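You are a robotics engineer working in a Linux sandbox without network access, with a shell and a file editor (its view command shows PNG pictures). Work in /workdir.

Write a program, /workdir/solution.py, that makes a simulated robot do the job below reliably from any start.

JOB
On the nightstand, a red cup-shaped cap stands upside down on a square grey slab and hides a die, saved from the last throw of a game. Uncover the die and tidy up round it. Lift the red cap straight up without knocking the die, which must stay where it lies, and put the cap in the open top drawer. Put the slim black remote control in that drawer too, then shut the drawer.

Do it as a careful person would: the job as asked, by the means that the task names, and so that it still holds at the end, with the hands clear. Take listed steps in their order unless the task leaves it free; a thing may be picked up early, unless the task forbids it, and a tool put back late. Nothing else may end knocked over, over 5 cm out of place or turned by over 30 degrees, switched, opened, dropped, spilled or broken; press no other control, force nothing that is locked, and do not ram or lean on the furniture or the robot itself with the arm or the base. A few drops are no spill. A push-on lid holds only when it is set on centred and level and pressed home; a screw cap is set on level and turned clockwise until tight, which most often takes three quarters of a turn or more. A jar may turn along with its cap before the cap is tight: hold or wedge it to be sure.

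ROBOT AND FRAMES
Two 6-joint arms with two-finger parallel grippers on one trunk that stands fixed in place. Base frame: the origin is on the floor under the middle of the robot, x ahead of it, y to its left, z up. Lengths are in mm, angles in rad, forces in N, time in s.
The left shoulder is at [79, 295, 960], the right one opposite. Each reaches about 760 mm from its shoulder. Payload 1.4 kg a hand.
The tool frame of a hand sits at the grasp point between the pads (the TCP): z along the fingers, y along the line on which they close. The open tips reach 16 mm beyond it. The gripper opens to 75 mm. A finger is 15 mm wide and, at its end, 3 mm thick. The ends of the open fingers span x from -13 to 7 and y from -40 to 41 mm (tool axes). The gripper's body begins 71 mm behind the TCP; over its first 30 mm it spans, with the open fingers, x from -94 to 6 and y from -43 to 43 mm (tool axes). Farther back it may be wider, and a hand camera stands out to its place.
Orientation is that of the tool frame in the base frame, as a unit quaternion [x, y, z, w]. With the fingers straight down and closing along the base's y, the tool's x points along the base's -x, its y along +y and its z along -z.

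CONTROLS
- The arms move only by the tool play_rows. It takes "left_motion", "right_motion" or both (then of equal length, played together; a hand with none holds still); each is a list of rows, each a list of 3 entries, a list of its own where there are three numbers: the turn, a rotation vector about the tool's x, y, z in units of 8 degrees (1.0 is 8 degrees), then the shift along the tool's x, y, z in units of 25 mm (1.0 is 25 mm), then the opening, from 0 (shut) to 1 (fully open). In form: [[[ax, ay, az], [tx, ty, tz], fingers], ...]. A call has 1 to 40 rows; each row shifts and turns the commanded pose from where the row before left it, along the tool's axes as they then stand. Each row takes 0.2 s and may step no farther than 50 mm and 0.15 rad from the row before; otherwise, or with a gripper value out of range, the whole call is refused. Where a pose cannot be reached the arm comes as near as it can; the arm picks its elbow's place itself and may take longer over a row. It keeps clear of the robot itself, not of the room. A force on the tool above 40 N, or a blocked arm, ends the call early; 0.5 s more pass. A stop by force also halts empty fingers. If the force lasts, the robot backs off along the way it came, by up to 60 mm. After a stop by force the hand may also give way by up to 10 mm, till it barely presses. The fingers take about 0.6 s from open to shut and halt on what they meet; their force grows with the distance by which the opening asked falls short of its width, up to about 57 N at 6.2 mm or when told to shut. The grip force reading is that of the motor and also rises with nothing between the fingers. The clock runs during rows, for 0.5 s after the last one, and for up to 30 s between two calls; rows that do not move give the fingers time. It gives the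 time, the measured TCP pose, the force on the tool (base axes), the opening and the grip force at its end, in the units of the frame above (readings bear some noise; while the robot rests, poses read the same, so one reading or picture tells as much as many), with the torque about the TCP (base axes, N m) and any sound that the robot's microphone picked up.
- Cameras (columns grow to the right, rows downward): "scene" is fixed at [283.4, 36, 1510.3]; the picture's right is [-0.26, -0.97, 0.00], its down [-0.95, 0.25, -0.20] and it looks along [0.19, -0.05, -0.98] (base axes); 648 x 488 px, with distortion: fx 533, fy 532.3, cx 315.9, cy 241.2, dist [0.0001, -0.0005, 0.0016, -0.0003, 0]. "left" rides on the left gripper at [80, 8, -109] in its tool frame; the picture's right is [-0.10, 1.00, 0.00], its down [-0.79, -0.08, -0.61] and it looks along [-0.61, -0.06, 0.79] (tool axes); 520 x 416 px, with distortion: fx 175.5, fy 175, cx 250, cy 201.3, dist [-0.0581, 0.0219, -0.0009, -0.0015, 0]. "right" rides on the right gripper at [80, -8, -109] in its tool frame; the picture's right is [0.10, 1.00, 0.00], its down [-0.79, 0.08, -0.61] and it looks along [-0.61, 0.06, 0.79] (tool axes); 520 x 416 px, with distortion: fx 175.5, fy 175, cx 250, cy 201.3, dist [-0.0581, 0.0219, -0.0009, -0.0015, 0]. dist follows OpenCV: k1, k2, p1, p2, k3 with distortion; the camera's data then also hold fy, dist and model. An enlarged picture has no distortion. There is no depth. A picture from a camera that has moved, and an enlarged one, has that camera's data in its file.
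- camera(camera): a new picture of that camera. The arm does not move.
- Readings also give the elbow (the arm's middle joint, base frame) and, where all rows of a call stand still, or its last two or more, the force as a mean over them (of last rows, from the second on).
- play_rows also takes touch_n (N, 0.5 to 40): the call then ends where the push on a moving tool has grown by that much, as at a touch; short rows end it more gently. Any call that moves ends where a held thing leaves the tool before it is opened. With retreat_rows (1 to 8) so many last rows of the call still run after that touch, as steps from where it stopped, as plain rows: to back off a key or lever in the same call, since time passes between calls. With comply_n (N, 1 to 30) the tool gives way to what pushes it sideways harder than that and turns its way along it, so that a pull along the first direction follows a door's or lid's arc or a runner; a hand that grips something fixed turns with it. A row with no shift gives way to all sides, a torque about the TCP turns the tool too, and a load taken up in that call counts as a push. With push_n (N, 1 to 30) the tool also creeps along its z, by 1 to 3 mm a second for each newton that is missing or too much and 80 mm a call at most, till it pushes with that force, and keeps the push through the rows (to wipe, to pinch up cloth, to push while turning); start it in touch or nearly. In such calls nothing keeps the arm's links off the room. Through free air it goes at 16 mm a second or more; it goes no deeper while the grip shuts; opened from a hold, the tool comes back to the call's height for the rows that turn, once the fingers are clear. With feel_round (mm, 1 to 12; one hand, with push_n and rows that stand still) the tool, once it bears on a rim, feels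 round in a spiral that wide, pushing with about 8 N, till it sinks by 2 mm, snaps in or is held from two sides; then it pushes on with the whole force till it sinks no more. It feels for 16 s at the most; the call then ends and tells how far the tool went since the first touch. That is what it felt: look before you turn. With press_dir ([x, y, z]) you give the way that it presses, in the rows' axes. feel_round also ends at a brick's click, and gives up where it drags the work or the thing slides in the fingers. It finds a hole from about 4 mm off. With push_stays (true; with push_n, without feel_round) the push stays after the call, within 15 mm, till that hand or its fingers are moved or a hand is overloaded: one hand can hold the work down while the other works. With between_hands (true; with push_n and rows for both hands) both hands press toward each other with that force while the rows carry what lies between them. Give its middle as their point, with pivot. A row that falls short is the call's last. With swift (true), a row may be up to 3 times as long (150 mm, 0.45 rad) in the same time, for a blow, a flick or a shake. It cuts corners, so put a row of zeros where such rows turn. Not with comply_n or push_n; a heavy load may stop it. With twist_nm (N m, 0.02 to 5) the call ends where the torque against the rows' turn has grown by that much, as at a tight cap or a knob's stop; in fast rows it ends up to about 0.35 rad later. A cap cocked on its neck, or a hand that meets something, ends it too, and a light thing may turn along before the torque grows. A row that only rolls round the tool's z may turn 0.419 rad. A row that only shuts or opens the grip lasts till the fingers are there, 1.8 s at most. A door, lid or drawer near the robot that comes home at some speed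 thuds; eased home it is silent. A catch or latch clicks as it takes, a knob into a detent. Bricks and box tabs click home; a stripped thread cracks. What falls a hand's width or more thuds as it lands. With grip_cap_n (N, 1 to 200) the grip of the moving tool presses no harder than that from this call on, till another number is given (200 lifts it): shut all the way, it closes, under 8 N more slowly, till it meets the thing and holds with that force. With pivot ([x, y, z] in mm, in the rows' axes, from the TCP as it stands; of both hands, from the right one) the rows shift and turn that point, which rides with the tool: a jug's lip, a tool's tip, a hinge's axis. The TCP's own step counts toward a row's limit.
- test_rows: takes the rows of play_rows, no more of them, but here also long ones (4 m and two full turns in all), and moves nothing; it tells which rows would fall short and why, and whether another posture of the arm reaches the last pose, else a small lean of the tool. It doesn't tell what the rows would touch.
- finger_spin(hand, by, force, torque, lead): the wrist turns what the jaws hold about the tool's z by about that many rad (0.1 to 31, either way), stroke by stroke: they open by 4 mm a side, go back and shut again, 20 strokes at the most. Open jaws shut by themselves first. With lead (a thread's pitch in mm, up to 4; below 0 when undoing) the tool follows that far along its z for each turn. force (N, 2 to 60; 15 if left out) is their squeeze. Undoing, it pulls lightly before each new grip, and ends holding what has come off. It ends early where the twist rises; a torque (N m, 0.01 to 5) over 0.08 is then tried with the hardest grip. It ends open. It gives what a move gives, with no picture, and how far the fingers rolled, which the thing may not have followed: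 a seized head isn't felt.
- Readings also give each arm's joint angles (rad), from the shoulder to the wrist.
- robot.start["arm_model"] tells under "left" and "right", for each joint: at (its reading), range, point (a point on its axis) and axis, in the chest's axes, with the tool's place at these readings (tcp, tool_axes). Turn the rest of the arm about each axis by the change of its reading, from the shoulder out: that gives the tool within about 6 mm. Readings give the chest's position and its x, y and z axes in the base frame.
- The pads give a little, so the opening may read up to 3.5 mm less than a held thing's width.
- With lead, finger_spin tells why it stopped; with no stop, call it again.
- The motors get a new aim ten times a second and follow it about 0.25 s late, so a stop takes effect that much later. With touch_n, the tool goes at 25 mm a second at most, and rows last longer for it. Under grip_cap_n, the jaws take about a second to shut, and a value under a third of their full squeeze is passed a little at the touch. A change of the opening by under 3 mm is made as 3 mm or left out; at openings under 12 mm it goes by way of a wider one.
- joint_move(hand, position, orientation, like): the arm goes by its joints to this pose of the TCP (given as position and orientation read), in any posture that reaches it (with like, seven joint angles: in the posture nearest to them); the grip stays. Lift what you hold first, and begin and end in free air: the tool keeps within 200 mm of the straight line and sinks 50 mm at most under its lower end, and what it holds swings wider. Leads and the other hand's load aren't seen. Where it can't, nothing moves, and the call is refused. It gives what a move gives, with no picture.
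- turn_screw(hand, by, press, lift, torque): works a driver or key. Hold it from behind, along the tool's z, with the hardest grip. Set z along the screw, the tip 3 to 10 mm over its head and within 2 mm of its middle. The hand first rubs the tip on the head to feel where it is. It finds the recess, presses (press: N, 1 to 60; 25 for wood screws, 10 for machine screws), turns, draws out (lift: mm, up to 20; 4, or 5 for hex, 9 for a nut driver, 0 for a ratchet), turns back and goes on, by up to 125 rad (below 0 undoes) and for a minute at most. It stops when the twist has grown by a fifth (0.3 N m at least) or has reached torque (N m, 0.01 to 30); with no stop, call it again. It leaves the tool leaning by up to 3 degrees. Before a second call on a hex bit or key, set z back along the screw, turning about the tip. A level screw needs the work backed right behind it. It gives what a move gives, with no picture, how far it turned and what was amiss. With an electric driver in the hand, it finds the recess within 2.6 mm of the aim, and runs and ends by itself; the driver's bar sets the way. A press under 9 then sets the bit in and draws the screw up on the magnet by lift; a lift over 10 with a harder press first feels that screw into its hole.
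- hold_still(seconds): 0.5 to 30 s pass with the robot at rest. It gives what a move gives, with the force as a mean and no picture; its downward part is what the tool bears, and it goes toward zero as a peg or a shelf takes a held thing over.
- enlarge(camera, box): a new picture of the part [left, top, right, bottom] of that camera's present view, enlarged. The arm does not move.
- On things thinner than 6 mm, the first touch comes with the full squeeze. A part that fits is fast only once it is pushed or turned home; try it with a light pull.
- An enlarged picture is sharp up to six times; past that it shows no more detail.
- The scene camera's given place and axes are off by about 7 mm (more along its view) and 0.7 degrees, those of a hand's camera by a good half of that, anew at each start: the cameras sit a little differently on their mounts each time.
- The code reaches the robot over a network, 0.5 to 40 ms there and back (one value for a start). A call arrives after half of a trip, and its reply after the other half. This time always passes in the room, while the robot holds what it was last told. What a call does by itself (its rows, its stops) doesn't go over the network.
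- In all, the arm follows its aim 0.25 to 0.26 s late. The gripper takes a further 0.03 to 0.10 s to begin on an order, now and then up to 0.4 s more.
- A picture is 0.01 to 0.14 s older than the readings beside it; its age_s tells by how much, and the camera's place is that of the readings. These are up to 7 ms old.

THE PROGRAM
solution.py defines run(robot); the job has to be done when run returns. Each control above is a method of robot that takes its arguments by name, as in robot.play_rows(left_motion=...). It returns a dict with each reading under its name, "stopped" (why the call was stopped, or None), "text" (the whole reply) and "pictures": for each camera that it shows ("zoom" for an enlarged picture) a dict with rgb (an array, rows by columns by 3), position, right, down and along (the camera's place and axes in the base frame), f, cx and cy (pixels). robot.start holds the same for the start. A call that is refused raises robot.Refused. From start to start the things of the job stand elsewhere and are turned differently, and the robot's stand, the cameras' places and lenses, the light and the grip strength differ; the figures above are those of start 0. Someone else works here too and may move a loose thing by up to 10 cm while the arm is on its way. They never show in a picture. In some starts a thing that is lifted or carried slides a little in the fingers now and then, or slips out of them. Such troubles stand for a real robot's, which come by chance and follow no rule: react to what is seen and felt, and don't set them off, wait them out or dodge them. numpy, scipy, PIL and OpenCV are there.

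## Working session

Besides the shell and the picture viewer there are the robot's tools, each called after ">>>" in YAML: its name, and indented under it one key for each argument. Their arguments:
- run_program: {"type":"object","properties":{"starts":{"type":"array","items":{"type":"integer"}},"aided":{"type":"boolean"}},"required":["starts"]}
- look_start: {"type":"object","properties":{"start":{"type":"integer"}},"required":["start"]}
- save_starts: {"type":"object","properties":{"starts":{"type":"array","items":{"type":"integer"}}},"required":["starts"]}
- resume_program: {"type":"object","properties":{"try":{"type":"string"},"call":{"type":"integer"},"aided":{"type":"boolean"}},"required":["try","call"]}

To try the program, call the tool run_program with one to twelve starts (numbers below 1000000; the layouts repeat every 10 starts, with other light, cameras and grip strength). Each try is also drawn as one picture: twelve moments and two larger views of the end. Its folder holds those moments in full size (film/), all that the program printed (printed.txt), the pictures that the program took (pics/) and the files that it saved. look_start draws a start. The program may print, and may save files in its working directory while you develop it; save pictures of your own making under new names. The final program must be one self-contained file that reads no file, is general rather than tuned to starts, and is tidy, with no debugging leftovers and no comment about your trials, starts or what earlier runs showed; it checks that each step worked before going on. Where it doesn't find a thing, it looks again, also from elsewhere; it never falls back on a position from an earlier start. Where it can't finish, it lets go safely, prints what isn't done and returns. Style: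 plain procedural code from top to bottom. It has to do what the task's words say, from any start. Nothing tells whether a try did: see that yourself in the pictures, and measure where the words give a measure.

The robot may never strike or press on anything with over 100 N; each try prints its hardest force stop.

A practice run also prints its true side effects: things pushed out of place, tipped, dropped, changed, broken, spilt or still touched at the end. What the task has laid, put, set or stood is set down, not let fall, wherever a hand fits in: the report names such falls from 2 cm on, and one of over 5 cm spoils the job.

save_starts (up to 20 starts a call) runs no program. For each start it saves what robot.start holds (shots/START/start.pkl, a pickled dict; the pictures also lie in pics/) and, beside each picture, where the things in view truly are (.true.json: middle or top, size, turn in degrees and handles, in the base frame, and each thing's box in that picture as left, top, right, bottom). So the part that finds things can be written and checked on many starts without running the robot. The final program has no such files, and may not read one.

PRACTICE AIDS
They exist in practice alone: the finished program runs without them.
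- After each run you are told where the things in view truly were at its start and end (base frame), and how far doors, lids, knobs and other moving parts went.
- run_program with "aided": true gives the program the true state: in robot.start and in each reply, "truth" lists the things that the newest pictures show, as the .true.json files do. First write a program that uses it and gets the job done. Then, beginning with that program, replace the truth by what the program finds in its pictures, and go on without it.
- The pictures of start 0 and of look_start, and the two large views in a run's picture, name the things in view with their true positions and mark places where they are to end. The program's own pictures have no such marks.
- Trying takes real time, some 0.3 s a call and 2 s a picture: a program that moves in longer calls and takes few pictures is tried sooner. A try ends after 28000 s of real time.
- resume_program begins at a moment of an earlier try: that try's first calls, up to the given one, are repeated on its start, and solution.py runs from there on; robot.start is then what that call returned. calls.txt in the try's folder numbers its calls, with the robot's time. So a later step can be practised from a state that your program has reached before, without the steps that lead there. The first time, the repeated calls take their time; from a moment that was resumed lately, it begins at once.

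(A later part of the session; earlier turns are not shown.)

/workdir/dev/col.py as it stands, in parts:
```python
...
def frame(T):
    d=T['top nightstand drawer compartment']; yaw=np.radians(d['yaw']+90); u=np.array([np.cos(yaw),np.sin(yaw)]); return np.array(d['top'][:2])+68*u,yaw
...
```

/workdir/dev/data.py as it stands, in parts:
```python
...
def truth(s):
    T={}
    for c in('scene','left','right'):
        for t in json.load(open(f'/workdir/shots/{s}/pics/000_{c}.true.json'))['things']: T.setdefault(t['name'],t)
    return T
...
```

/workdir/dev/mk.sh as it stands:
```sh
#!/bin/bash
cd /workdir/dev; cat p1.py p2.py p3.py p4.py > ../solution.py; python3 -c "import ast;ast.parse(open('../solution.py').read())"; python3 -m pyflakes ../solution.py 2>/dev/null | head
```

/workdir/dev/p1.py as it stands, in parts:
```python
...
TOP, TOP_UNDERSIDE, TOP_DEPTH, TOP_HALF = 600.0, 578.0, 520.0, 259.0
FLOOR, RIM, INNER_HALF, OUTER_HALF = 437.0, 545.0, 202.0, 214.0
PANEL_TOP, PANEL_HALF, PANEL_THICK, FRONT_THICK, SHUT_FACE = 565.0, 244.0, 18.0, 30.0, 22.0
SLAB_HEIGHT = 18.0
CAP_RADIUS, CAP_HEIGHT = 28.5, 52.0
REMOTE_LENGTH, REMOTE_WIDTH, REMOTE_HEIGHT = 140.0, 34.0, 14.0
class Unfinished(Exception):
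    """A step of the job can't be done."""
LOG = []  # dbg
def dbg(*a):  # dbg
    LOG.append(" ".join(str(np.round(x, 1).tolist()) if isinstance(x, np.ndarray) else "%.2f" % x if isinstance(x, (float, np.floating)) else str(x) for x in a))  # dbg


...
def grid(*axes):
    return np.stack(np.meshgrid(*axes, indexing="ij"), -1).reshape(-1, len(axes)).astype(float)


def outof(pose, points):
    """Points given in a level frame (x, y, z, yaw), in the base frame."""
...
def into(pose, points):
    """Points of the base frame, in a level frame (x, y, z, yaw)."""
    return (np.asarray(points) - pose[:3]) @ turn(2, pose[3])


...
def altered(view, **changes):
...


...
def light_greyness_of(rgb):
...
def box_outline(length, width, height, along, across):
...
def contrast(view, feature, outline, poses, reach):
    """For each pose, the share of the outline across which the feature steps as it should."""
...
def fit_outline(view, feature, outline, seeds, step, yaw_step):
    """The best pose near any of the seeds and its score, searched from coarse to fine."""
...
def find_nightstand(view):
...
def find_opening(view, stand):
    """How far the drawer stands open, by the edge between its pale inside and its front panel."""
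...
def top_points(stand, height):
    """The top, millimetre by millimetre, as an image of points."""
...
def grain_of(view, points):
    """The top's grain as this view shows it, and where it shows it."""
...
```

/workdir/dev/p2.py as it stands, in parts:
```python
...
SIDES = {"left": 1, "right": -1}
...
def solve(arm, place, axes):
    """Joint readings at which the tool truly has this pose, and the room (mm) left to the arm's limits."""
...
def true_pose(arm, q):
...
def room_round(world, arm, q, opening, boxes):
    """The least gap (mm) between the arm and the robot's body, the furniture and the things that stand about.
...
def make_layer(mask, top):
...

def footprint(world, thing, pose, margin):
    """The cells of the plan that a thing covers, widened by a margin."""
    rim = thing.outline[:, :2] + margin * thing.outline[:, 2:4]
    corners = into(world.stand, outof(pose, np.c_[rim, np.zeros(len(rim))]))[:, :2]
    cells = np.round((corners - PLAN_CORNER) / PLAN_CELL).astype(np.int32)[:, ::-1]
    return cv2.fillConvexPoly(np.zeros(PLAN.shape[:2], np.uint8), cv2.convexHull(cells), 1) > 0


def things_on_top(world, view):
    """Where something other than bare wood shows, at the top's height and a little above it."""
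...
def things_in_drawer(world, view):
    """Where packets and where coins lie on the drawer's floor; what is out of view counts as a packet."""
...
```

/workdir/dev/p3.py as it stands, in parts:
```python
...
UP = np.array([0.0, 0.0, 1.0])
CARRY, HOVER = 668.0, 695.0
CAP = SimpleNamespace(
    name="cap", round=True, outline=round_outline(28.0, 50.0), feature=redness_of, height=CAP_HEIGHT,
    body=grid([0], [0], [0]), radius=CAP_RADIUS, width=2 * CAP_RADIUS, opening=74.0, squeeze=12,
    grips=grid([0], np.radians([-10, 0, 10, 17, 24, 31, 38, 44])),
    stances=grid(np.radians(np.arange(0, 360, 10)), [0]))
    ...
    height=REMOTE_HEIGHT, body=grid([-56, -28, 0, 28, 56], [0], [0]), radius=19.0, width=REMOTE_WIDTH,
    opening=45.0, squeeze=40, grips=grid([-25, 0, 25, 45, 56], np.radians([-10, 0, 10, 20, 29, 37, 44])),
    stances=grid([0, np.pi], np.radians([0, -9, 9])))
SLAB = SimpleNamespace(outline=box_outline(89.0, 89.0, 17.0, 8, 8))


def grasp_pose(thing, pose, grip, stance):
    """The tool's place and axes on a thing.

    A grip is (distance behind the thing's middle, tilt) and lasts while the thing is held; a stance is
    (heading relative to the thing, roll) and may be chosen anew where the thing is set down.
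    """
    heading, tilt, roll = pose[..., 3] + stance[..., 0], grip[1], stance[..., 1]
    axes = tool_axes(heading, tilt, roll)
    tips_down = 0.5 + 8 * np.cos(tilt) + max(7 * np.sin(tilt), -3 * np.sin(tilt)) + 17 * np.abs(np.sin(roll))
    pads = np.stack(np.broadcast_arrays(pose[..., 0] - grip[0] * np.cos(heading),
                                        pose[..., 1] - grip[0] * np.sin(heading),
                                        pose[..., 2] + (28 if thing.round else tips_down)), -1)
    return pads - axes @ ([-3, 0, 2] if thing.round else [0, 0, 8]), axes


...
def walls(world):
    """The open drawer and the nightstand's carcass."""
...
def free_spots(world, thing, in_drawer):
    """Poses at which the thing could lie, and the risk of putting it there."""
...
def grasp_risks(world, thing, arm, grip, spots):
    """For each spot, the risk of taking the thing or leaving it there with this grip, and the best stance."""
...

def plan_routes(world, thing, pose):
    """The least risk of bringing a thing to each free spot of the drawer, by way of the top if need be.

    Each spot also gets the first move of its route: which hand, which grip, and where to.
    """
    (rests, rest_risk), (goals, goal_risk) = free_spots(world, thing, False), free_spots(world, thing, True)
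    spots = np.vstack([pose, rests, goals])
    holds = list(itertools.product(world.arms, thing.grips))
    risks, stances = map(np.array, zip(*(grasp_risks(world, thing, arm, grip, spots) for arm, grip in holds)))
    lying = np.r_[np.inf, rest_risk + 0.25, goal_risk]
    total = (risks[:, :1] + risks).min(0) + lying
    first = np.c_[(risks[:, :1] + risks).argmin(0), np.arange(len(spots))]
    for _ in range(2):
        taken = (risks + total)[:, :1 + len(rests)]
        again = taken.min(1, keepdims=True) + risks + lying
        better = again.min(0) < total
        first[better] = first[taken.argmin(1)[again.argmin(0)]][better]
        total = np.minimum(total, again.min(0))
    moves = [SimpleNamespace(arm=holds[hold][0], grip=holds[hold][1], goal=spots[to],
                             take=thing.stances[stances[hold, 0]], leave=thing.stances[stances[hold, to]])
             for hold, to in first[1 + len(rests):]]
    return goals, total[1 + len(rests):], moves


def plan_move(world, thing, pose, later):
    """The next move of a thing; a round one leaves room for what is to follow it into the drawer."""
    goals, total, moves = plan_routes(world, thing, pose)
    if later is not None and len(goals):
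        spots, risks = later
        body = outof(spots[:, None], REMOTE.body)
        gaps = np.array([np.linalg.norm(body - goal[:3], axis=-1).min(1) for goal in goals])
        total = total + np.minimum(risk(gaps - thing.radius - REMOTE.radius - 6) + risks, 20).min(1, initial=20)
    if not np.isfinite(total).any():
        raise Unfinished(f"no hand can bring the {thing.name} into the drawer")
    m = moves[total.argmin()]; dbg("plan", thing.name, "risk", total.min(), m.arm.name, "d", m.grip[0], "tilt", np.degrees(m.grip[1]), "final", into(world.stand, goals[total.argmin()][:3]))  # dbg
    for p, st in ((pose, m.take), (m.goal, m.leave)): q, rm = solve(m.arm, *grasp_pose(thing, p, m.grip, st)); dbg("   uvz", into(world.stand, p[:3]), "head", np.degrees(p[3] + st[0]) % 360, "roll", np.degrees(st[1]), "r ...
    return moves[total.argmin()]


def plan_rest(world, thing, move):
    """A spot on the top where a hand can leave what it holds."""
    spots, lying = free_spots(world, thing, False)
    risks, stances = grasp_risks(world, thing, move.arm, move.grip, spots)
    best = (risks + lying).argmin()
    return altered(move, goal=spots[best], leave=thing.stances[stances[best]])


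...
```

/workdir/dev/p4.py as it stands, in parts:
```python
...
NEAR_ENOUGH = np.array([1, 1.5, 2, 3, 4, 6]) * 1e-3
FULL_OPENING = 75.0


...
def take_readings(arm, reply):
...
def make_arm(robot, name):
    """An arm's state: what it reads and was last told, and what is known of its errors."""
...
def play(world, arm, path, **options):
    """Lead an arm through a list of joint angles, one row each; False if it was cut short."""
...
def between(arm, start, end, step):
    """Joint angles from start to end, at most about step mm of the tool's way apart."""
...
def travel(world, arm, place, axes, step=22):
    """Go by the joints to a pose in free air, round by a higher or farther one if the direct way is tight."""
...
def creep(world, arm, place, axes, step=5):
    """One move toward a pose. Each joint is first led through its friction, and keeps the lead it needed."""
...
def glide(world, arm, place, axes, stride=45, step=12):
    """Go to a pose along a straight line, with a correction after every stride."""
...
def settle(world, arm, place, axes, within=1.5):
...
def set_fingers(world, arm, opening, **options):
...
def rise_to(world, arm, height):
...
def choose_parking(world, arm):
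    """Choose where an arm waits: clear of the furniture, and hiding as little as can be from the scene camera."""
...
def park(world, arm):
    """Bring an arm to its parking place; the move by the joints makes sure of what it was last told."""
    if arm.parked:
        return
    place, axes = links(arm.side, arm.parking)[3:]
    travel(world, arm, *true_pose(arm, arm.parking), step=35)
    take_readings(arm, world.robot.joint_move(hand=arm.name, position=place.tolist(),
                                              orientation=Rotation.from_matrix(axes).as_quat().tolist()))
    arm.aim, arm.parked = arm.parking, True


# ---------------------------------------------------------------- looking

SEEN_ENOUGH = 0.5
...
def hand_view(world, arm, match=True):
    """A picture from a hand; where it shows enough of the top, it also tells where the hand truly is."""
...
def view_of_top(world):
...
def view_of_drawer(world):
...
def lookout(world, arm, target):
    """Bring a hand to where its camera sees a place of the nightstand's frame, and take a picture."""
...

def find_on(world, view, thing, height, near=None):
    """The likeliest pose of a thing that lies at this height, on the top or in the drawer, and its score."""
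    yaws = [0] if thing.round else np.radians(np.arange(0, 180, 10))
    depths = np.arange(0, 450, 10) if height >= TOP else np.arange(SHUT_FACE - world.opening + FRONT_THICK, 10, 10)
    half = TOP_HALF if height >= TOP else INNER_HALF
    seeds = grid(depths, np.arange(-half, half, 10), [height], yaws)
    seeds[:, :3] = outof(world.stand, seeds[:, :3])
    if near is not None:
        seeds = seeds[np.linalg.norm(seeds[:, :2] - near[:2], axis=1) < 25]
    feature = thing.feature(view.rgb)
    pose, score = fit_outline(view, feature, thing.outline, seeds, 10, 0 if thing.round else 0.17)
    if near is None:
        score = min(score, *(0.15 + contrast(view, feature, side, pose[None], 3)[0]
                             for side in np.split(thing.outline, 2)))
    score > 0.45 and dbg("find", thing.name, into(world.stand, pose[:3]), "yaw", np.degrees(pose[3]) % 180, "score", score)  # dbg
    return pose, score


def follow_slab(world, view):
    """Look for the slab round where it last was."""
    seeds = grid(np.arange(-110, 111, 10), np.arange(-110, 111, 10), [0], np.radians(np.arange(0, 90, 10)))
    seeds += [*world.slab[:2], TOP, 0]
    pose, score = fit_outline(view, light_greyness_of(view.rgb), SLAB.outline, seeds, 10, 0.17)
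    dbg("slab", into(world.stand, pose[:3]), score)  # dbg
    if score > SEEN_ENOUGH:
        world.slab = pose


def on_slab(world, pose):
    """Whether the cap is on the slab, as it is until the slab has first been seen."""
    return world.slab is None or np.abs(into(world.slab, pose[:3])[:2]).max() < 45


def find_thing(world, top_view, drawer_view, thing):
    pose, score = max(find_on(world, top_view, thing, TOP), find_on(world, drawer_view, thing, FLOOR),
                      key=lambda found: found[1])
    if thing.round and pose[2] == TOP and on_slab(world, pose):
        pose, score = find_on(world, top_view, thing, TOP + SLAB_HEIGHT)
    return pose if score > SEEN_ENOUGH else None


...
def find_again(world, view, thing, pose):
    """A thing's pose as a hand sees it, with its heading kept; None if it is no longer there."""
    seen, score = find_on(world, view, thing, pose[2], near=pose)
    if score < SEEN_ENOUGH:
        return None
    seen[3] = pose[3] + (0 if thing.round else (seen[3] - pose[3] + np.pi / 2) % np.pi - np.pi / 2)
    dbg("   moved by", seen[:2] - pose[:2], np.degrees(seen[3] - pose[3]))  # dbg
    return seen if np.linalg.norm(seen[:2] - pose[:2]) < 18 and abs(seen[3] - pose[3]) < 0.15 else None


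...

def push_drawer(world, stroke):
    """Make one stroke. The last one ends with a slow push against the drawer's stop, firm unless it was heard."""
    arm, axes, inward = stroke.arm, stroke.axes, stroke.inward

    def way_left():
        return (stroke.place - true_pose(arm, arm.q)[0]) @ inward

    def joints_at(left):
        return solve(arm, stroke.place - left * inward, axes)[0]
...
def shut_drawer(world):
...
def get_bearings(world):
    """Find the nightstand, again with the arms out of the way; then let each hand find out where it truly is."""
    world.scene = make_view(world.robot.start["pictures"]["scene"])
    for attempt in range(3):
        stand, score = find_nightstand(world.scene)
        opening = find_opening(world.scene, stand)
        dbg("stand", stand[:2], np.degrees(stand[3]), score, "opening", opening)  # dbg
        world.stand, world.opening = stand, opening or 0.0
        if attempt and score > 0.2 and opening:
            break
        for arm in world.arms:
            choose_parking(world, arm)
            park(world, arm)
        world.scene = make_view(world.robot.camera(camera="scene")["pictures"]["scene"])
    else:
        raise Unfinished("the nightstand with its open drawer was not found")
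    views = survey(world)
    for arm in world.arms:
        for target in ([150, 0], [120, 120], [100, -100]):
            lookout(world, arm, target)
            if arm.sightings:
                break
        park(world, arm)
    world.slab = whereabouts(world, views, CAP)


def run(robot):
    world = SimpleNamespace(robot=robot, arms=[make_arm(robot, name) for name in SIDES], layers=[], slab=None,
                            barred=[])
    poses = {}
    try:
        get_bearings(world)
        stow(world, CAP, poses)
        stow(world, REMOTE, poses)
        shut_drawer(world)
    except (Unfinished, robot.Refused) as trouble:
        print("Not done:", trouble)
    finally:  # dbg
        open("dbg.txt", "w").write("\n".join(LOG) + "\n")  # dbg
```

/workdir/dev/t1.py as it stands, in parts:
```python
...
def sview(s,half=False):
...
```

View /tmp/a.png

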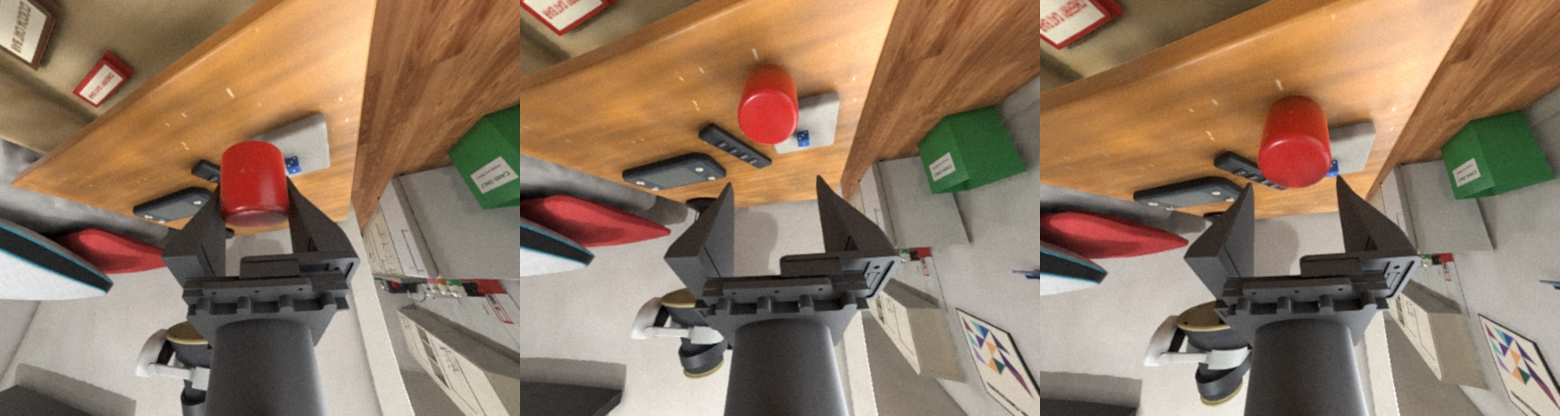

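```bash
cd /workdir; cat runs/01[0137]_*/dbg.txt | python3 -c "
import sys,re,numpy as np
L=[np.abs(eval(l.split('lead')[1])) for l in sys.stdin if l.startswith('settle')]
L=np.array(L); print(len(L)); print(np.percentile(L,[50,90,97,100],axis=0)); print(np.sort(L.max(1))[-12:])"
mkdir -p dev/v13; cp dev/p[1-4].py dev/v13/
python3 - <<'EOF'
import re
def sub(f, pairs):
    s=open(f).read()
    for a,b in pairs:
        assert s.count(a)==1,(f,a,s.count(a))
        s=s.replace(a,b)
    open(f,'w').write(s)
sub('dev/p2.py',[
('def footprint(world, thing, pose, margin):','def footprint(world, thing, margin):'),
('outof(pose, np.c_[rim','outof(thing.pose, np.c_[rim'),
])
sub('dev/p3.py',[
('''width=2 * CAP_RADIUS, opening=74.0, squeeze=12,
''','''width=2 * CAP_RADIUS, opening=74.0, squeeze=12, held_at=28.0,
'''),
('''    opening=45.0, squeeze=40, grips=grid([-25, 0, 25, 45, 56], np.radians([-10, 0, 10, 20, 29, 37, 44])),
    stances=grid([0, np.pi], np.radians([0, -9, 9])))
SLAB = SimpleNamespace(outline=box_outline(89.0, 89.0, 17.0, 8, 8))
''','''    opening=45.0, squeeze=45, held_at=None,
    grips=grid([-25, 0, 25, 45, 56], np.radians([-10, 0, 10, 20, 29, 37, 44])),
    stances=grid([0, np.pi], np.radians([0, -9, 9])))
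# On its edge, the remote is taken by an end only, where the fingers miss its buttons.
REMOTE_ON_EDGE = altered(
    REMOTE, outline=box_outline(139.0, 13.0, 33.0, 12, 3), height=REMOTE_WIDTH, width=REMOTE_HEIGHT, opening=36.0,
    held_at=25.0, grips=grid([-60, 60], np.radians([-10, 0, 10, 20, 29, 37, 44])))
POSTURES = {"cap": [CAP], "remote": [REMOTE, REMOTE_ON_EDGE]}
SLAB = SimpleNamespace(outline=box_outline(89.0, 89.0, 17.0, 8, 8))
'''),
('''    (heading relative to the thing, roll) and may be chosen anew where the thing is set down.
''','''    (heading relative to the thing, roll) and may be chosen anew where the thing is set down. A thing
    with no height to be held at is taken with the fingertips right down on what it lies on.
'''),
('(28 if thing.round else tips_down)','(thing.held_at or tips_down)'),
('[-3, 0, 2] if thing.round else','[-3, 0, 2] if thing.held_at else'),
('def plan_routes(world, thing, pose):','def plan_routes(world, thing):'),
('np.vstack([pose, rests, goals])','np.vstack([thing.pose, rests, goals])'),
('''def plan_move(world, thing, pose, later):
    """The next move of a thing; a round one leaves room for what is to follow it into the drawer."""
    goals, total, moves = plan_routes(world, thing, pose)
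''','''def plan_move(world, thing, later):
    """The next move of a thing, if there is one. The cap leaves room for the spots that the remote has later."""
    goals, total, moves = plan_routes(world, thing)
'''),
('''        raise Unfinished(f"no hand can bring the {thing.name} into the drawer")
''','''        return None
'''),
('in ((pose, m.take)','in ((thing.pose, m.take)'),
('''    """A spot on the top where a hand can leave what it holds."""
    spots, lying = free_spots(world, thing, False)
    risks, stances = grasp_risks(world, thing, move.arm, move.grip, spots)
    best = (risks + lying).argmin()
''','''    """A spot on the top where a hand can leave what it holds; failing that, the spot that it came from."""
    spots, lying = free_spots(world, thing, False)
    spots, lying = np.vstack([thing.pose, spots]), np.r_[2.0, lying]
    risks, stances = grasp_risks(world, thing, move.arm, move.grip, spots)
    best = (risks + lying).argmin()
'''),
])
s=open('dev/p4.py').read()
a=s.index('def find_on('); b=s.index('def push_drawer(')
new='''def find_on(world, view, thing, height, near=None):
    """A thing with its likeliest pose at this height, on the top or in the drawer, and with that pose's score."""
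    yaws = [0] if thing.round else np.radians(np.arange(0, 180, 10))
    depths = np.arange(0, 450, 10) if height >= TOP else np.arange(SHUT_FACE - world.opening + FRONT_THICK, 10, 10)
    half = TOP_HALF if height >= TOP else INNER_HALF
    seeds = grid(depths, np.arange(-half, half, 10), [height], yaws)
    seeds[:, :3] = outof(world.stand, seeds[:, :3])
    if near is not None:
        seeds = grid(np.arange(-20, 21, 10), np.arange(-20, 21, 10), [0], yaws) + [*near[:2], height, 0]
    feature = thing.feature(view.rgb)
    pose, score = fit_outline(view, feature, thing.outline, seeds, 10, 0 if thing.round else 0.17)
    if near is None:
        score = min(score, *(0.15 + contrast(view, feature, side, pose[None], 3)[0]
                             for side in np.split(thing.outline, 2)))
    score > 0.45 and dbg("find", thing.name + ("-edge" if thing.width < 20 else ""), into(world.stand, pose[:3]), "yaw", np.degrees(pose[3]) % 180, "score", score)  # dbg
    return altered(thing, pose=pose, score=score)


def best_find(world, thing, views, near=None):
    """The best fit in some views, each given with a height. What has slipped may lie in another posture."""
    postures = POSTURES[thing.name] if thing.name in world.slipped else [thing]
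    finds = [find_on(world, view, posture, height, near) for posture in postures for view, height in views]
    return max(finds, key=lambda found: found.score + 0.1 * (found.height == thing.height))


def follow_slab(world, view):
    """Look for the slab round where it last was."""
    seeds = grid(np.arange(-110, 111, 10), np.arange(-110, 111, 10), [0], np.radians(np.arange(0, 90, 10)))
    seeds += [*world.slab.pose[:2], TOP, 0]
    pose, score = fit_outline(view, light_greyness_of(view.rgb), SLAB.outline, seeds, 10, 0.17)
    dbg("slab", into(world.stand, pose[:3]), score)  # dbg
    if score > SEEN_ENOUGH:
        world.slab.pose = pose


def on_slab(world, cap):
    """Whether the cap is on the slab, as it is until the slab has first been seen."""
    return world.slab is None or np.abs(into(world.slab.pose, cap.pose[:3])[:2]).max() < 45


def in_drawer(thing):
    return thing.pose[2] < TOP


def find_thing(world, thing, top_view, drawer_view):
    found = best_find(world, thing, [(top_view, TOP), (drawer_view, FLOOR)])
    if thing.name == "cap" and not in_drawer(found) and on_slab(world, found):
        found = find_on(world, top_view, thing, TOP + SLAB_HEIGHT)
    return found if found.score > SEEN_ENOUGH else None


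def whereabouts(world, thing, views):
    """A thing as the survey's views show it; failing that, as a hand sees it, or the scene camera past that hand."""
    found = find_thing(world, thing, *views)
    for target, arm in itertools.product(([200, 80], [-110, 0], [200, -100]), world.arms):
        if found:
            break
        view = lookout(world, arm, target)
        found = (find_thing(world, thing, view, view)
                 or find_thing(world, thing, view_of_top(world), view_of_drawer(world)))
        park(world, arm)
    if not found:
        raise Unfinished(f"the {thing.name} is nowhere to be seen")
    return found


def survey(world):
    """With the hands parked, note the drawer's opening and what stands on the top and lies in the drawer."""
    for arm in world.arms:
        park(world, arm)
    top_view, drawer_view = view_of_top(world), view_of_drawer(world)
    world.opening = find_opening(drawer_view, world.stand) or world.opening
    world.grain, world.seen = grain_of(top_view, top_points(world.stand, TOP))
    world.clutter = things_on_top(world, top_view)
    world.packets, coins = things_in_drawer(world, drawer_view)
    world.coins = make_layer(coins, FLOOR)
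    if world.slab:
        follow_slab(world, top_view)
    dbg("survey opening", world.opening)  # dbg
    return top_view, drawer_view


def set_layers(world, thing, others):
    """What a hand has to keep clear of while it moves this thing."""
    cap = world.things["cap"]
    die = footprint(world, cap, -8) if on_slab(world, cap) else footprint(world, world.slab, -15)
    world.layers = [make_layer(world.clutter & ~footprint(world, thing, 30 if thing.held_at else 8), TOP + 20),
                    make_layer(world.packets & ~footprint(world, thing, 25), FLOOR + 18),
                    make_layer(footprint(world, world.slab, 0), TOP + SLAB_HEIGHT),
                    make_layer(die, TOP + SLAB_HEIGHT + 22)]
    world.layers += [make_layer(footprint(world, other, 0), other.pose[2] + other.height) for other in others]


# ---------------------------------------------------------------- the steps of the job

def find_again(world, view, thing):
    """A thing as a hand sees it, with its heading kept; None if it doesn't lie there as it was thought to."""
    found = best_find(world, thing, [(view, thing.pose[2])], near=thing.pose)
    if found.score < SEEN_ENOUGH:
        return None
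    world.things[thing.name] = found
    turned = (found.pose[3] - thing.pose[3] + np.pi / 2) % np.pi - np.pi / 2
    found.pose[3] = thing.pose[3] + turned
    moved = np.linalg.norm(found.pose[:2] - thing.pose[:2])
    dbg("   moved by", found.pose[:2] - thing.pose[:2], np.degrees(turned))  # dbg
    return found if found.height == thing.height and moved < 18 and abs(turned) < 0.15 else None


def holds(arm, thing):
    return arm.opening == 0 and thing.width - 9 < arm.width < thing.width + 6


def lower_to_rest(world, arm, place, axes):
    """Lower a hand till it or its load is borne, and tell how far above the expected place that is."""
    held_back, touching = 0.0, arm.aim
    for _ in range(70):
        height = true_pose(arm, arm.q)[0][2]
        if not creep(world, arm, np.r_[place[:2], height - 4], axes):
            break
        if not held_back:
            touching = arm.aim
        above = true_pose(arm, arm.q)[0][2] - place[2]
        sunk = height - place[2] - above
        held_back = held_back + 4 - sunk if sunk < 2 else 0.0
        dbg("   lower", true_pose(arm, arm.q)[0] - place, "held", held_back, "F", arm.force)  # dbg
        if held_back > (7 if above < 6 else 20):
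            play(world, arm, between(arm, arm.aim, touching, 8))
            break
    return true_pose(arm, arm.q)[0][2] - place[2]


def take(world, thing, move):
    """Shut the fingers on a thing, with two more looks on the way down; False if it has moved or was missed."""
    arm = move.arm
    place, axes = grasp_pose(thing, thing.pose, move.grip, move.take)
    room = room_round(world, arm, solve(arm, place, axes)[0], thing.opening, walls(world))
    arm.opening = min(thing.opening + np.clip(room - 12, 0, 14), FULL_OPENING)
    if not travel(world, arm, place + (HOVER - thing.pose[2]) * UP, axes):
        return False
    for rise in (thing.height / 2 + 24, 5):
        thing = find_again(world, hand_view(world, arm), thing)
        if not thing:
            return False
        place, axes = grasp_pose(thing, thing.pose, move.grip, move.take)
        if not glide(world, arm, place + rise * UP, axes, stride=25, step=8):
            return False
    if thing.held_at:
        # Arriving from below leaves every joint ready to go on upward, so that the lift starts straight.
        creep(world, arm, place - 4 * UP, axes)
        settle(world, arm, place, axes)
    else:
        lower_to_rest(world, arm, place, axes)
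    miss = true_pose(arm, arm.q)[0] - place
    if np.linalg.norm(miss[:2]) > 9 or miss[2] > 8 or np.abs(arm.aim - arm.q).max() > BLOCKED:
        dbg("MISS", miss, (arm.aim - arm.q) * 1e3)  # dbg
        return False
    dbg("lead at grip", (arm.aim - arm.q) * 1e3); hand_view(world, arm, match=False)  # dbg
    set_fingers(world, arm, 0.0, grip_cap_n=thing.squeeze)
    dbg("gripped", arm.width, true_pose(arm, arm.q)[0] - place)  # dbg
    move.higher = true_pose(arm, arm.q)[0][2] - place[2]
    return holds(arm, thing)


def lift(world, thing, move):
    """Raise a held thing straight up, in small steps at first."""
    arm = move.arm
    start, axes = true_pose(arm, arm.q)[0], grasp_pose(thing, thing.pose, move.grip, move.take)[1]
    for rise in (3, 6, 10, 15, 22, 30, 40) if thing.round else (4, 9, 16, 30):
        if not (creep(world, arm, start + rise * UP, axes) and holds(arm, thing)):
            return
        dbg("   lift", true_pose(arm, arm.q)[0] - start, arm.width)  # dbg
    glide(world, arm, start + (CARRY - thing.pose[2]) * UP, axes)


def put_down(world, thing, move):
    """Carry a held thing to its spot and lower it till it rests; False if it is lost or can't be got there."""
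    arm = move.arm
    place, axes = grasp_pose(thing, move.goal, move.grip, move.leave)
    place = place + move.higher * UP
    above = place + (CARRY - move.goal[2]) * UP
    rise_to(world, arm, above[2])
    if not (holds(arm, thing) and travel(world, arm, above, axes, step=18) and holds(arm, thing)):
        return False
    hand_view(world, arm)
    settle(world, arm, above, axes, within=3)
    if not (holds(arm, thing) and glide(world, arm, place + 14 * UP, axes) and holds(arm, thing)):
        return False
    return lower_to_rest(world, arm, place, axes) < 25


def set_down(world, thing, move):
    """Set a held thing on its spot or, if the way there is barred, on another; False if it slips out."""
    for _ in range(3):
        if holds(move.arm, thing) and put_down(world, thing, move):
            return True
        if not holds(move.arm, thing):
            return False
        dbg("PUT DOWN FAILED", move.arm.width)  # dbg
        world.barred.append(move.goal)
        move = plan_rest(world, thing, move)
    lower_to_rest(world, move.arm, *true_pose(move.arm, move.arm.q))
    return True


def let_go(world, arm, thing):
    """Open the fingers just enough, draw the hand straight up and park it."""
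    if arm.opening < thing.opening:
        set_fingers(world, arm, thing.opening - 3, grip_cap_n=200)
    place, axes = true_pose(arm, arm.q)
    for rise in (6, 16, 32):
        creep(world, arm, place + rise * UP, axes)
    rise_to(world, arm, HOVER + (25 if place[2] > TOP else -15))
    park(world, arm)


def next_move(world, thing, views):
    if thing.name == "remote":
        set_layers(world, thing, [world.things["cap"]])
        return plan_move(world, thing, None)
    remote = whereabouts(world, world.things["remote"], views)
    set_layers(world, remote, [])
    later = plan_routes(world, remote)[:2]
    set_layers(world, thing, [])
    return plan_move(world, thing, later)


def stow(world, name):
    """Bring a thing into the drawer, move by move, with a fresh look before each move and after the last.

    What has fallen in may lie askew or on top of something, so it is laid anew if a hand can get at it.
    """
    retakes = 0
    for _ in range(16):
        views = survey(world)
        thing = world.things[name] = whereabouts(world, world.things[name], views)
        move = next_move(world, thing, views) if retakes or not in_drawer(thing) else None
        if not move:
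            if in_drawer(thing):
                return
            raise Unfinished(f"no hand can bring the {name} into the drawer")
        retakes -= in_drawer(thing)
        if take(world, thing, move):
            lift(world, thing, move)
            retakes = 0 if set_down(world, thing, move) else 2
            if retakes:
                print(f"The {name} slipped out of the fingers.")
                world.slipped.add(name)
        let_go(world, move.arm, thing)
    raise Unfinished(f"the {name} could not be brought into the drawer")


'''
s=s[:a]+new+s[b:]
open('dev/p4.py','w').write(s)
sub('dev/p4.py',[
('FULL_OPENING = 75.0\n','BLOCKED = 0.06\nFULL_OPENING = 75.0\n'),
('''    take_readings(arm, world.robot.joint_move(hand=arm.name, position=place.tolist(),
                                              orientation=Rotation.from_matrix(axes).as_quat().tolist()))
''','''    try:
        take_readings(arm, world.robot.joint_move(hand=arm.name, position=place.tolist(),
                                                  orientation=Rotation.from_matrix(axes).as_quat().tolist()))
    except world.robot.Refused:
        dbg("CUT joint_move refused")  # dbg
        return
'''),
('    world.slab = whereabouts(world, views, CAP)\n','    world.slab = altered(SLAB, pose=whereabouts(world, CAP, views).pose)\n'),
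('''    world = SimpleNamespace(robot=robot, arms=[make_arm(robot, name) for name in SIDES], layers=[], slab=None,
                            barred=[])
    poses = {}
    try:
        get_bearings(world)
        stow(world, CAP, poses)
        stow(world, REMOTE, poses)
        shut_drawer(world)
    except (Unfinished, robot.Refused) as trouble:
        print("Not done:", trouble)
''','''    world = SimpleNamespace(robot=robot, arms=[make_arm(robot, name) for name in SIDES], layers=[], barred=[],
                            things={"cap": CAP, "remote": REMOTE}, slab=None, slipped=set())
    steps = ["put the cap in the drawer", "put the remote in the drawer", "shut the drawer"]
    try:
        get_bearings(world)
        for name in ("cap", "remote"):
            stow(world, name)
            steps.pop(0)
        shut_drawer(world)
    except (Unfinished, robot.Refused) as trouble:
        print(f"Not done: {', '.join(steps)} ({trouble}).")
        for arm in world.arms:
            park(world, arm)
'''),
])
EOF
dev/mk.sh; cat dev/t1.py | head -40
```

```text
111
[[ 2.1  16.6   5.1   6.1   2.7   2.4 ]
 [ 4.7  25.6  13.   18.9  11.4   5.1 ]
 [ 7.38 36.38 17.16 28.77 17.13 10.77]
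 [13.2  73.7  34.2  91.3  73.7  26.  ]]
[25.6 26.3 26.6 26.8 27.  27.3 27.9 32.6 38.  73.7 74.  91.3]
import sys,time,pickle
from p1 import *
from stitch import stitch
from col import frame,truth,load
def sview(s,half=False):
    if s==0 or s>10: return make_view(pickle.load(open(f'shots/{s}/start.pkl','rb'))['pictures']['scene'])
    L=load(s); v=stitch(make_view(L[0][1]['pictures']['scene']),[make_view(l[1]['pictures']['zoom']) for l in L if l[0].startswith('zoom:scene')])
    if half: v=altered(v,rgb=cv2.GaussianBlur(v.rgb,(0,0),1.2)[::2,::2].copy(),focal=v.focal/2,centre=v.centre/2)
    return v
if __name__=='__main__':
  for s in range(40):
    v=sview(s,True); T=truth(s); o,yaw=frame(T); t=time.time()
    st,sc=find_nightstand(v); t1=time.time()-t
    seeds=grid(np.arange(10,500,8),np.arange(-250,251,8),[TOP+18],[0]); seeds[:,:3]=outof(st,seeds[:,:3])
    c,cs=fit_outline(v,redness_of(v.rgb),round_outline(28,50),seeds,8,0)
    seeds=grid(np.arange(10,500,10),np.arange(-250,251,10),[TOP],np.radians(np.arange(0,180,10))); seeds[:,:3]=outof(st,seeds[:,:3])
    r,rs=fit_outline(v,greyness_of(v.rgb),box_outline(139,33,13,12,5),seeds,10,np.radians(10))
    tr=np.r_[o,0,yaw]; R=T['television remote']; cam=into(tr,v.place)
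    print(s,'tan %.2f'%(-cam[0]/(cam[2]-600)),'yaw %.1f'%np.degrees(st[3]-yaw),'%.2f'%sc,'| cap',(into(st,c[:3])-into(tr,T['lid']['centre']))[:2].round(),'%.2f'%cs,'| rem',(into(st,r[:3])-into(tr,R['centre']))[:2].round(),'%.2f'%rs)
```

```bash
cd /workdir; python3 - <<'EOF'
def sub(f, pairs):
    s=open(f).read()
    for a,b in pairs:
        assert s.count(a)==1,(f,a,s.count(a))
        s=s.replace(a,b)
    open(f,'w').write(s)
sub('dev/p4.py',[
('30 if thing.held_at else 8','0.6 * thing.height'),
('    move.higher = true_pose(arm, arm.q)[0][2] - place[2]\n','    move.axes, move.higher = axes, true_pose(arm, arm.q)[0][2] - place[2]\n'),
('''    arm = move.arm
    start, axes = true_pose(arm, arm.q)[0], grasp_pose(thing, thing.pose, move.grip, move.take)[1]
''','''    arm, axes = move.arm, move.axes
    start = true_pose(arm, arm.q)[0]
'''),
])
EOF
dev/mk.sh; cd dev; cat > t10.py <<'EOF'
exec(open('p1.py').read()+open('p2.py').read()+open('p3.py').read()+open('p4.py').read())
import sys,time
from t1 import sview,truth,frame
def setup(s):
    v=sview(s,True); st=find_nightstand(v)[0]; T=truth(s); o,yaw=frame(T)
    w=SimpleNamespace(stand=st,opening=270,barred=[],layers=[],scene=v,slipped=set(),arms=[SimpleNamespace(name=n,side=k,offsets=np.zeros(6),shift=np.zeros(3),parked_boxes=[]) for n,k in SIDES.items()])
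    w.clutter=things_on_top(w,sview(s)); w.packets,co=things_in_drawer(w,v); w.coins=make_layer(co,FLOOR)
    w.stand=np.r_[o,0,yaw]
    for a in w.arms: choose_parking(w,a)
    cap=altered(CAP,pose=np.r_[T['lid']['centre'][:2],618,0]); rem=altered(REMOTE,pose=np.r_[T['television remote']['centre'][:2],600,np.radians(T['television remote']['yaw']+90)])
    w.slab=altered(SLAB,pose=np.r_[cap.pose[:2],600,yaw]); w.things={'cap':cap,'remote':rem}
    LOG.clear()
    return w,cap,rem
def do_cap(w,cap,rem):
    set_layers(w,rem,[]); later=plan_routes(w,rem)[:2]
    while cap.pose[2]>500:
        set_layers(w,cap,[]); m=plan_move(w,cap,later)
        if m is None: return None
        cap=w.things['cap']=altered(cap,pose=m.goal)
    return cap
if __name__=='__main__':
  mode=sys.argv[1]
  for s in map(int,sys.argv[2:]):
    w,cap,rem=setup(s); t=time.time(); print('== layout',s%10)
    cap=do_cap(w,cap,rem)
    if mode=='plan':
        while rem.pose[2]>500:
            set_layers(w,rem,[cap]); rem=altered(rem,pose=plan_move(w,rem,None).goal)
        print('\n'.join(l for l in LOG if l.startswith('plan') or 1),'%.1fs'%(time.time()-t))
    else:
        w.clutter&=~footprint(w,rem,8); rng=np.random.default_rng(s); out=[]
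        while len(out)<10:
            a,d=rng.uniform(0,6.28),rng.uniform(40,100); r=altered(REMOTE_ON_EDGE if mode=='edge' else rem,pose=rem.pose+[d*np.cos(a),d*np.sin(a),0,rng.uniform(-.3,.3)])
            p=into(w.stand,r.pose[:3])
            if (footprint(w,r,6)&w.clutter).any() or p[0]<50 or abs(p[1])>220: continue
            set_layers(w,r,[cap]); c=plan_routes(w,r)[1].min(); out.append('(%d,%d,%d):%.1f'%(p[0],p[1],np.degrees(r.pose[3])%180,c))
        print(' '.join(out),flush=True)
EOF
(OMP_NUM_THREADS=1 python3 t10.py plan 1 2 3 4 5 > /tmp/o1.txt 2>&1 &  OMP_NUM_THREADS=1 python3 t10.py plan 6 7 8 9 10 > /tmp/o2.txt 2>&1; wait); cat /tmp/o1.txt /tmp/o2.txt | sed 's/\.00\b//g; s/\.0\b//g; s/ roll 0//' | awk '/^plan|^==/{printf "\n"} {printf "%s ", $0}'
```

```text
== layout 1 
plan cap risk 2.89 left d 0 tilt 38 final [-86, 20, 437]    uvz [137.8, 177.5, 618] head 350 reach 140.45 room 23.24    uvz [70, 50, 600] head 335 reach 51 room 42.98 
plan cap risk 2.53 right d 0 tilt 44 final [-86, 20, 437]    uvz [70, 50, 600] head 35 reach 31.49 room 66.69    uvz [-86, 20, 437] head 345 reach 43.09 room 25.65 
plan remote risk 2.33 left d 45 tilt 44 final [-150, 108, 437]    uvz [250.2, 101.8, 600] head 296 roll -9 reach 23.22 room 29.07    uvz [45, 150, 600] head 315 reach 119.10 room 40 
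plan remote risk 1.36 left d 56 tilt 10 final [-150, 108, 437]    uvz [45, 150, 600] head 315 reach 92.20 room 41.08    uvz [-150, 108, 437] head 315 reach 18.14 room 13.53 10.1s 
== layout 2 
plan cap risk 2.36 left d 0 tilt 44 final [-78, 20, 437]    uvz [138, 177, 618] head 350 reach 40.43 room 23.62    uvz [-78, 20, 437] head 310 reach 42.68 room 21.49 
plan remote risk 2.18 left d 56 tilt 44 final [-86, 116, 437]    uvz [175, 94, 600] head 5 roll 9 reach 25.56 room 22.13    uvz [95, 75, 600] head 330 reach 93.03 room 46.66 
plan remote risk 1.60 left d 25 tilt 44 final [-150, 68, 437]    uvz [95, 75, 600] head 330 reach 63.83 room 45.12    uvz [45, 150, 600] head 270 reach 19.49 room 26.47 
plan remote risk 0.90 left d 0 tilt -10 final [-150, 68, 437]    uvz [45, 150, 600] head 90 roll 9 reach 34.31 room 44    uvz [-150, 68, 437] head 75 reach 31.07 room 18.79 13.0s 
== layout 3 
plan cap risk 1.89 left d 0 tilt 44 final [-78, 20, 437]    uvz [138, 177, 618] head 340 reach 87.31 room 23.62    uvz [-78, 20, 437] head 310 reach 48.53 room 21.49 
plan remote risk 1.68 left d 45 tilt 44 final [-150, 68, 437]    uvz [210, 74, 600] head 3 roll 9 reach 22.59 room 18.85    uvz [70, -100, 600] head 285 reach 19.30 room 17.29 
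plan remote risk 0.66 right d -25 tilt 20 final [-150, 68, 437]    uvz [70, -100, 600] head 105 reach 19.51 room 46.13    uvz [-150, 68, 437] head 90 reach 47.79 room 19.50 13.1s 
== layout 4 
plan cap risk 1.44 left d 0 tilt 44 final [-78, 28, 437]    uvz [138, 177, 618] head 340 reach 87.31 room 23.62    uvz [-78, 28, 437] head 310 reach 49.05 room 21.49 
plan remote risk 1.33 right d 45 tilt 44 final [-142, 100, 437]    uvz [166, 75, 600] head 20 reach 28.85 room 20.29    uvz [95, 25, 600] head 45 reach 107.07 room 34.87 
plan remote risk 0.79 right d 0 tilt 29 final [-150, 100, 437]    uvz [95, 25, 600] head 45 reach 19.75 room 46.02    uvz [-150, 100, 437] head 90 reach 50.88 room 18.60 12.0s 
== layout 5 
plan cap risk 1.34 right d 0 tilt 44 final [-142, 20, 437]    uvz [138, 177, 618] head 50 reach 140.80 room 23.62    uvz [-142, 20, 437] head 320 reach 39.40 room 23.71 
plan remote risk 1.40 left d 0 tilt 0 final [-62, 68, 437]    uvz [297, 85, 600] head 287 reach 111.46 room 45    uvz [45, 125, 600] head 0 reach 38.24 room 45 
plan remote risk 0.89 right d -25 tilt 20 final [-62, 68, 437]    uvz [45, 125, 600] head 0 reach 65.89 room 46.13    uvz [-62, 68, 437] head 0 reach 18.04 room 11.43 9.8s 
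== layout 6 
plan cap risk 0.97 right d 0 tilt 44 final [-78, 12, 437]    uvz [138.5, 176.8, 618] head 50 reach 30.53 room 23.62    uvz [-78, 12, 437] head 355 reach 52.78 room 21.49 
plan remote risk 0.88 left d 0 tilt 20 final [-126, 76, 437]    uvz [235.3, 130.8, 600] head 305 reach 34.21 room 46.13    uvz [-126, 76, 437] head 270 reach 12.63 room 13.38 10.3s 
== layout 7 
plan cap risk 1.84 left d 0 tilt 44 final [-78, 20, 437]    uvz [138, 177, 618] head 340 reach 87.31 room 23.62    uvz [-78, 20, 437] head 310 reach 48.53 room 21.49 
plan remote risk 1.86 right d 56 tilt 29 final [-150, 68, 437]    uvz [161, 42, 600] head 42 roll 9 reach 16.50 room 12    uvz [70, -75, 600] head 75 reach 77.12 room 44.72 
plan remote risk 0.52 right d -25 tilt 29 final [-150, 68, 437]    uvz [70, -75, 600] head 75 reach 41.45 room 46.44    uvz [-150, 68, 437] head 90 reach 52.27 room 19.50 12.4s 
== layout 8 
plan cap risk 1.36 right d 0 tilt 44 final [-78, 20, 437]    uvz [138, 177, 618] head 50 reach 140.80 room 23.62    uvz [-78, 20, 437] head 40 reach 42.77 room 21.49 
plan remote risk 1.37 left d 0 tilt 0 final [-150, 68, 437]    uvz [257, 64, 600] head 275 reach 91.16 room 45    uvz [45, 125, 600] head 0 reach 38.24 room 45 
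plan remote risk 0.86 right d -25 tilt 20 final [-150, 68, 437]    uvz [45, 125, 600] head 0 reach 65.89 room 46.13    uvz [-150, 68, 437] head 0 reach 46.27 room 11.39 9.7s 
== layout 9 
plan cap risk 1.41 right d 0 tilt 44 final [-78, 12, 437]    uvz [138, 177, 618] head 50 reach 142.26 room 23.62    uvz [-78, 12, 437] head 40 reach 29.08 room 21.49 
plan remote risk 1.33 left d 0 tilt 20 final [-110, 92, 437]    uvz [301, 80, 600] head 17 reach 109.01 room 46.13    uvz [45, 125, 600] head 0 reach 37.35 room 40.98 
plan remote risk 0.83 right d -25 tilt 20 final [-110, 92, 437]    uvz [45, 125, 600] head 0 reach 58.55 room 46.13    uvz [-110, 92, 437] head 315 reach 22.66 room 13.71 8.6s 
== layout 0 
plan cap risk 1.67 left d 0 tilt 44 final [-78, 20, 437]    uvz [138, 177, 618] head 340 reach 87.31 room 23.62    uvz [-78, 20, 437] head 310 reach 48.53 room 21.49 
plan remote risk 1.45 right d 56 tilt 44 final [-150, 68, 437]    uvz [185, 60, 600] head 7 reach 19.31 room 21.11    uvz [70, -75, 600] head 90 reach 43.36 room 22.19 
plan remote risk 0.59 right d -25 tilt 29 final [-150, 68, 437]    uvz [70, -75, 600] head 90 reach 28.45 room 46.44    uvz [-150, 68, 437] head 90 reach 52.27 room 19.50 12.9s 
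```

```bash
cd /workdir/dev; (OMP_NUM_THREADS=1 python3 t10.py move 1 2 3 4 5 > /tmp/o1.txt 2>&1 &  OMP_NUM_THREADS=1 python3 t10.py move 6 7 8 9 10 > /tmp/o2.txt 2>&1; wait); cat /tmp/o1.txt /tmp/o2.txt
```

```text
== layout 1
(319,52,117):inf (274,185,109):1.8 (227,144,112):2.1 (299,128,124):2.3 (288,159,132):1.7 (293,30,117):inf (278,142,132):1.8 (213,131,120):2.0 (311,65,114):inf (322,71,128):inf
== layout 2
(81,87,14):1.2 (158,50,171):2.0 (99,86,17):1.3 (123,45,20):1.3 (77,90,175):0.9 (196,52,169):inf (241,86,178):inf (135,88,172):1.6 (131,56,19):1.5 (217,83,174):inf
== layout 3
(256,101,13):inf (170,51,0):1.3 (160,80,11):1.3 (257,115,3):5.6 (264,58,8):inf (267,64,176):inf (178,106,8):1.7 (257,51,7):inf (259,139,175):3.3 (290,55,173):inf
== layout 4
(232,112,15):3.5 (75,49,19):0.7 (240,46,7):inf (96,76,20):1.0 (224,59,10):4.0 (88,64,35):0.9 (117,47,34):1.0 (85,79,19):0.9 (257,99,21):inf (68,75,33):0.8
== layout 5
(213,55,107):1.4 (339,94,102):1.4 (320,120,91):1.4 (336,175,120):1.4 (257,104,108):1.4 (388,97,92):1.4 (258,95,107):1.4 (317,133,100):1.4 (241,64,94):1.4 (233,106,117):1.4
== layout 6
(278,130,137):1.0 (308,65,136):1.3 (212,94,114):1.0 (286,129,124):1.1 (267,84,138):1.2 (240,189,138):0.9 (320,97,136):1.2 (289,139,136):1.0 (290,119,123):1.2 (215,200,137):1.1
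== layout 7
(94,-24,51):0.6 (104,53,34):0.7 (66,9,52):0.5 (202,106,26):1.9 (106,43,25):0.7 (192,88,55):2.9 (70,36,46):0.6 (68,37,37):0.6 (125,16,38):0.9 (99,-5,48):0.6
== layout 8
(344,110,88):1.4 (167,42,91):1.4 (280,121,81):1.4 (264,117,86):1.4 (282,112,98):1.4 (307,27,87):1.4 (304,124,93):1.4 (297,85,90):1.4 (277,144,107):1.4 (274,117,93):1.4
== layout 9
(259,40,20):1.3 (327,143,2):1.3 (304,-9,33):1.4 (243,67,24):1.3 (381,105,9):1.3 (269,169,2):1.3 (356,132,16):1.3 (370,11,4):1.4 (362,70,21):1.3 (257,71,31):1.3
== layout 0
(271,35,1):inf (109,21,18):0.7 (126,53,179):1.1 (216,105,19):1.9 (220,101,2):2.6 (158,101,5):1.5 (116,88,2):1.0 (135,44,1):1.1 (125,56,175):1.0 (123,64,173):1.0
```

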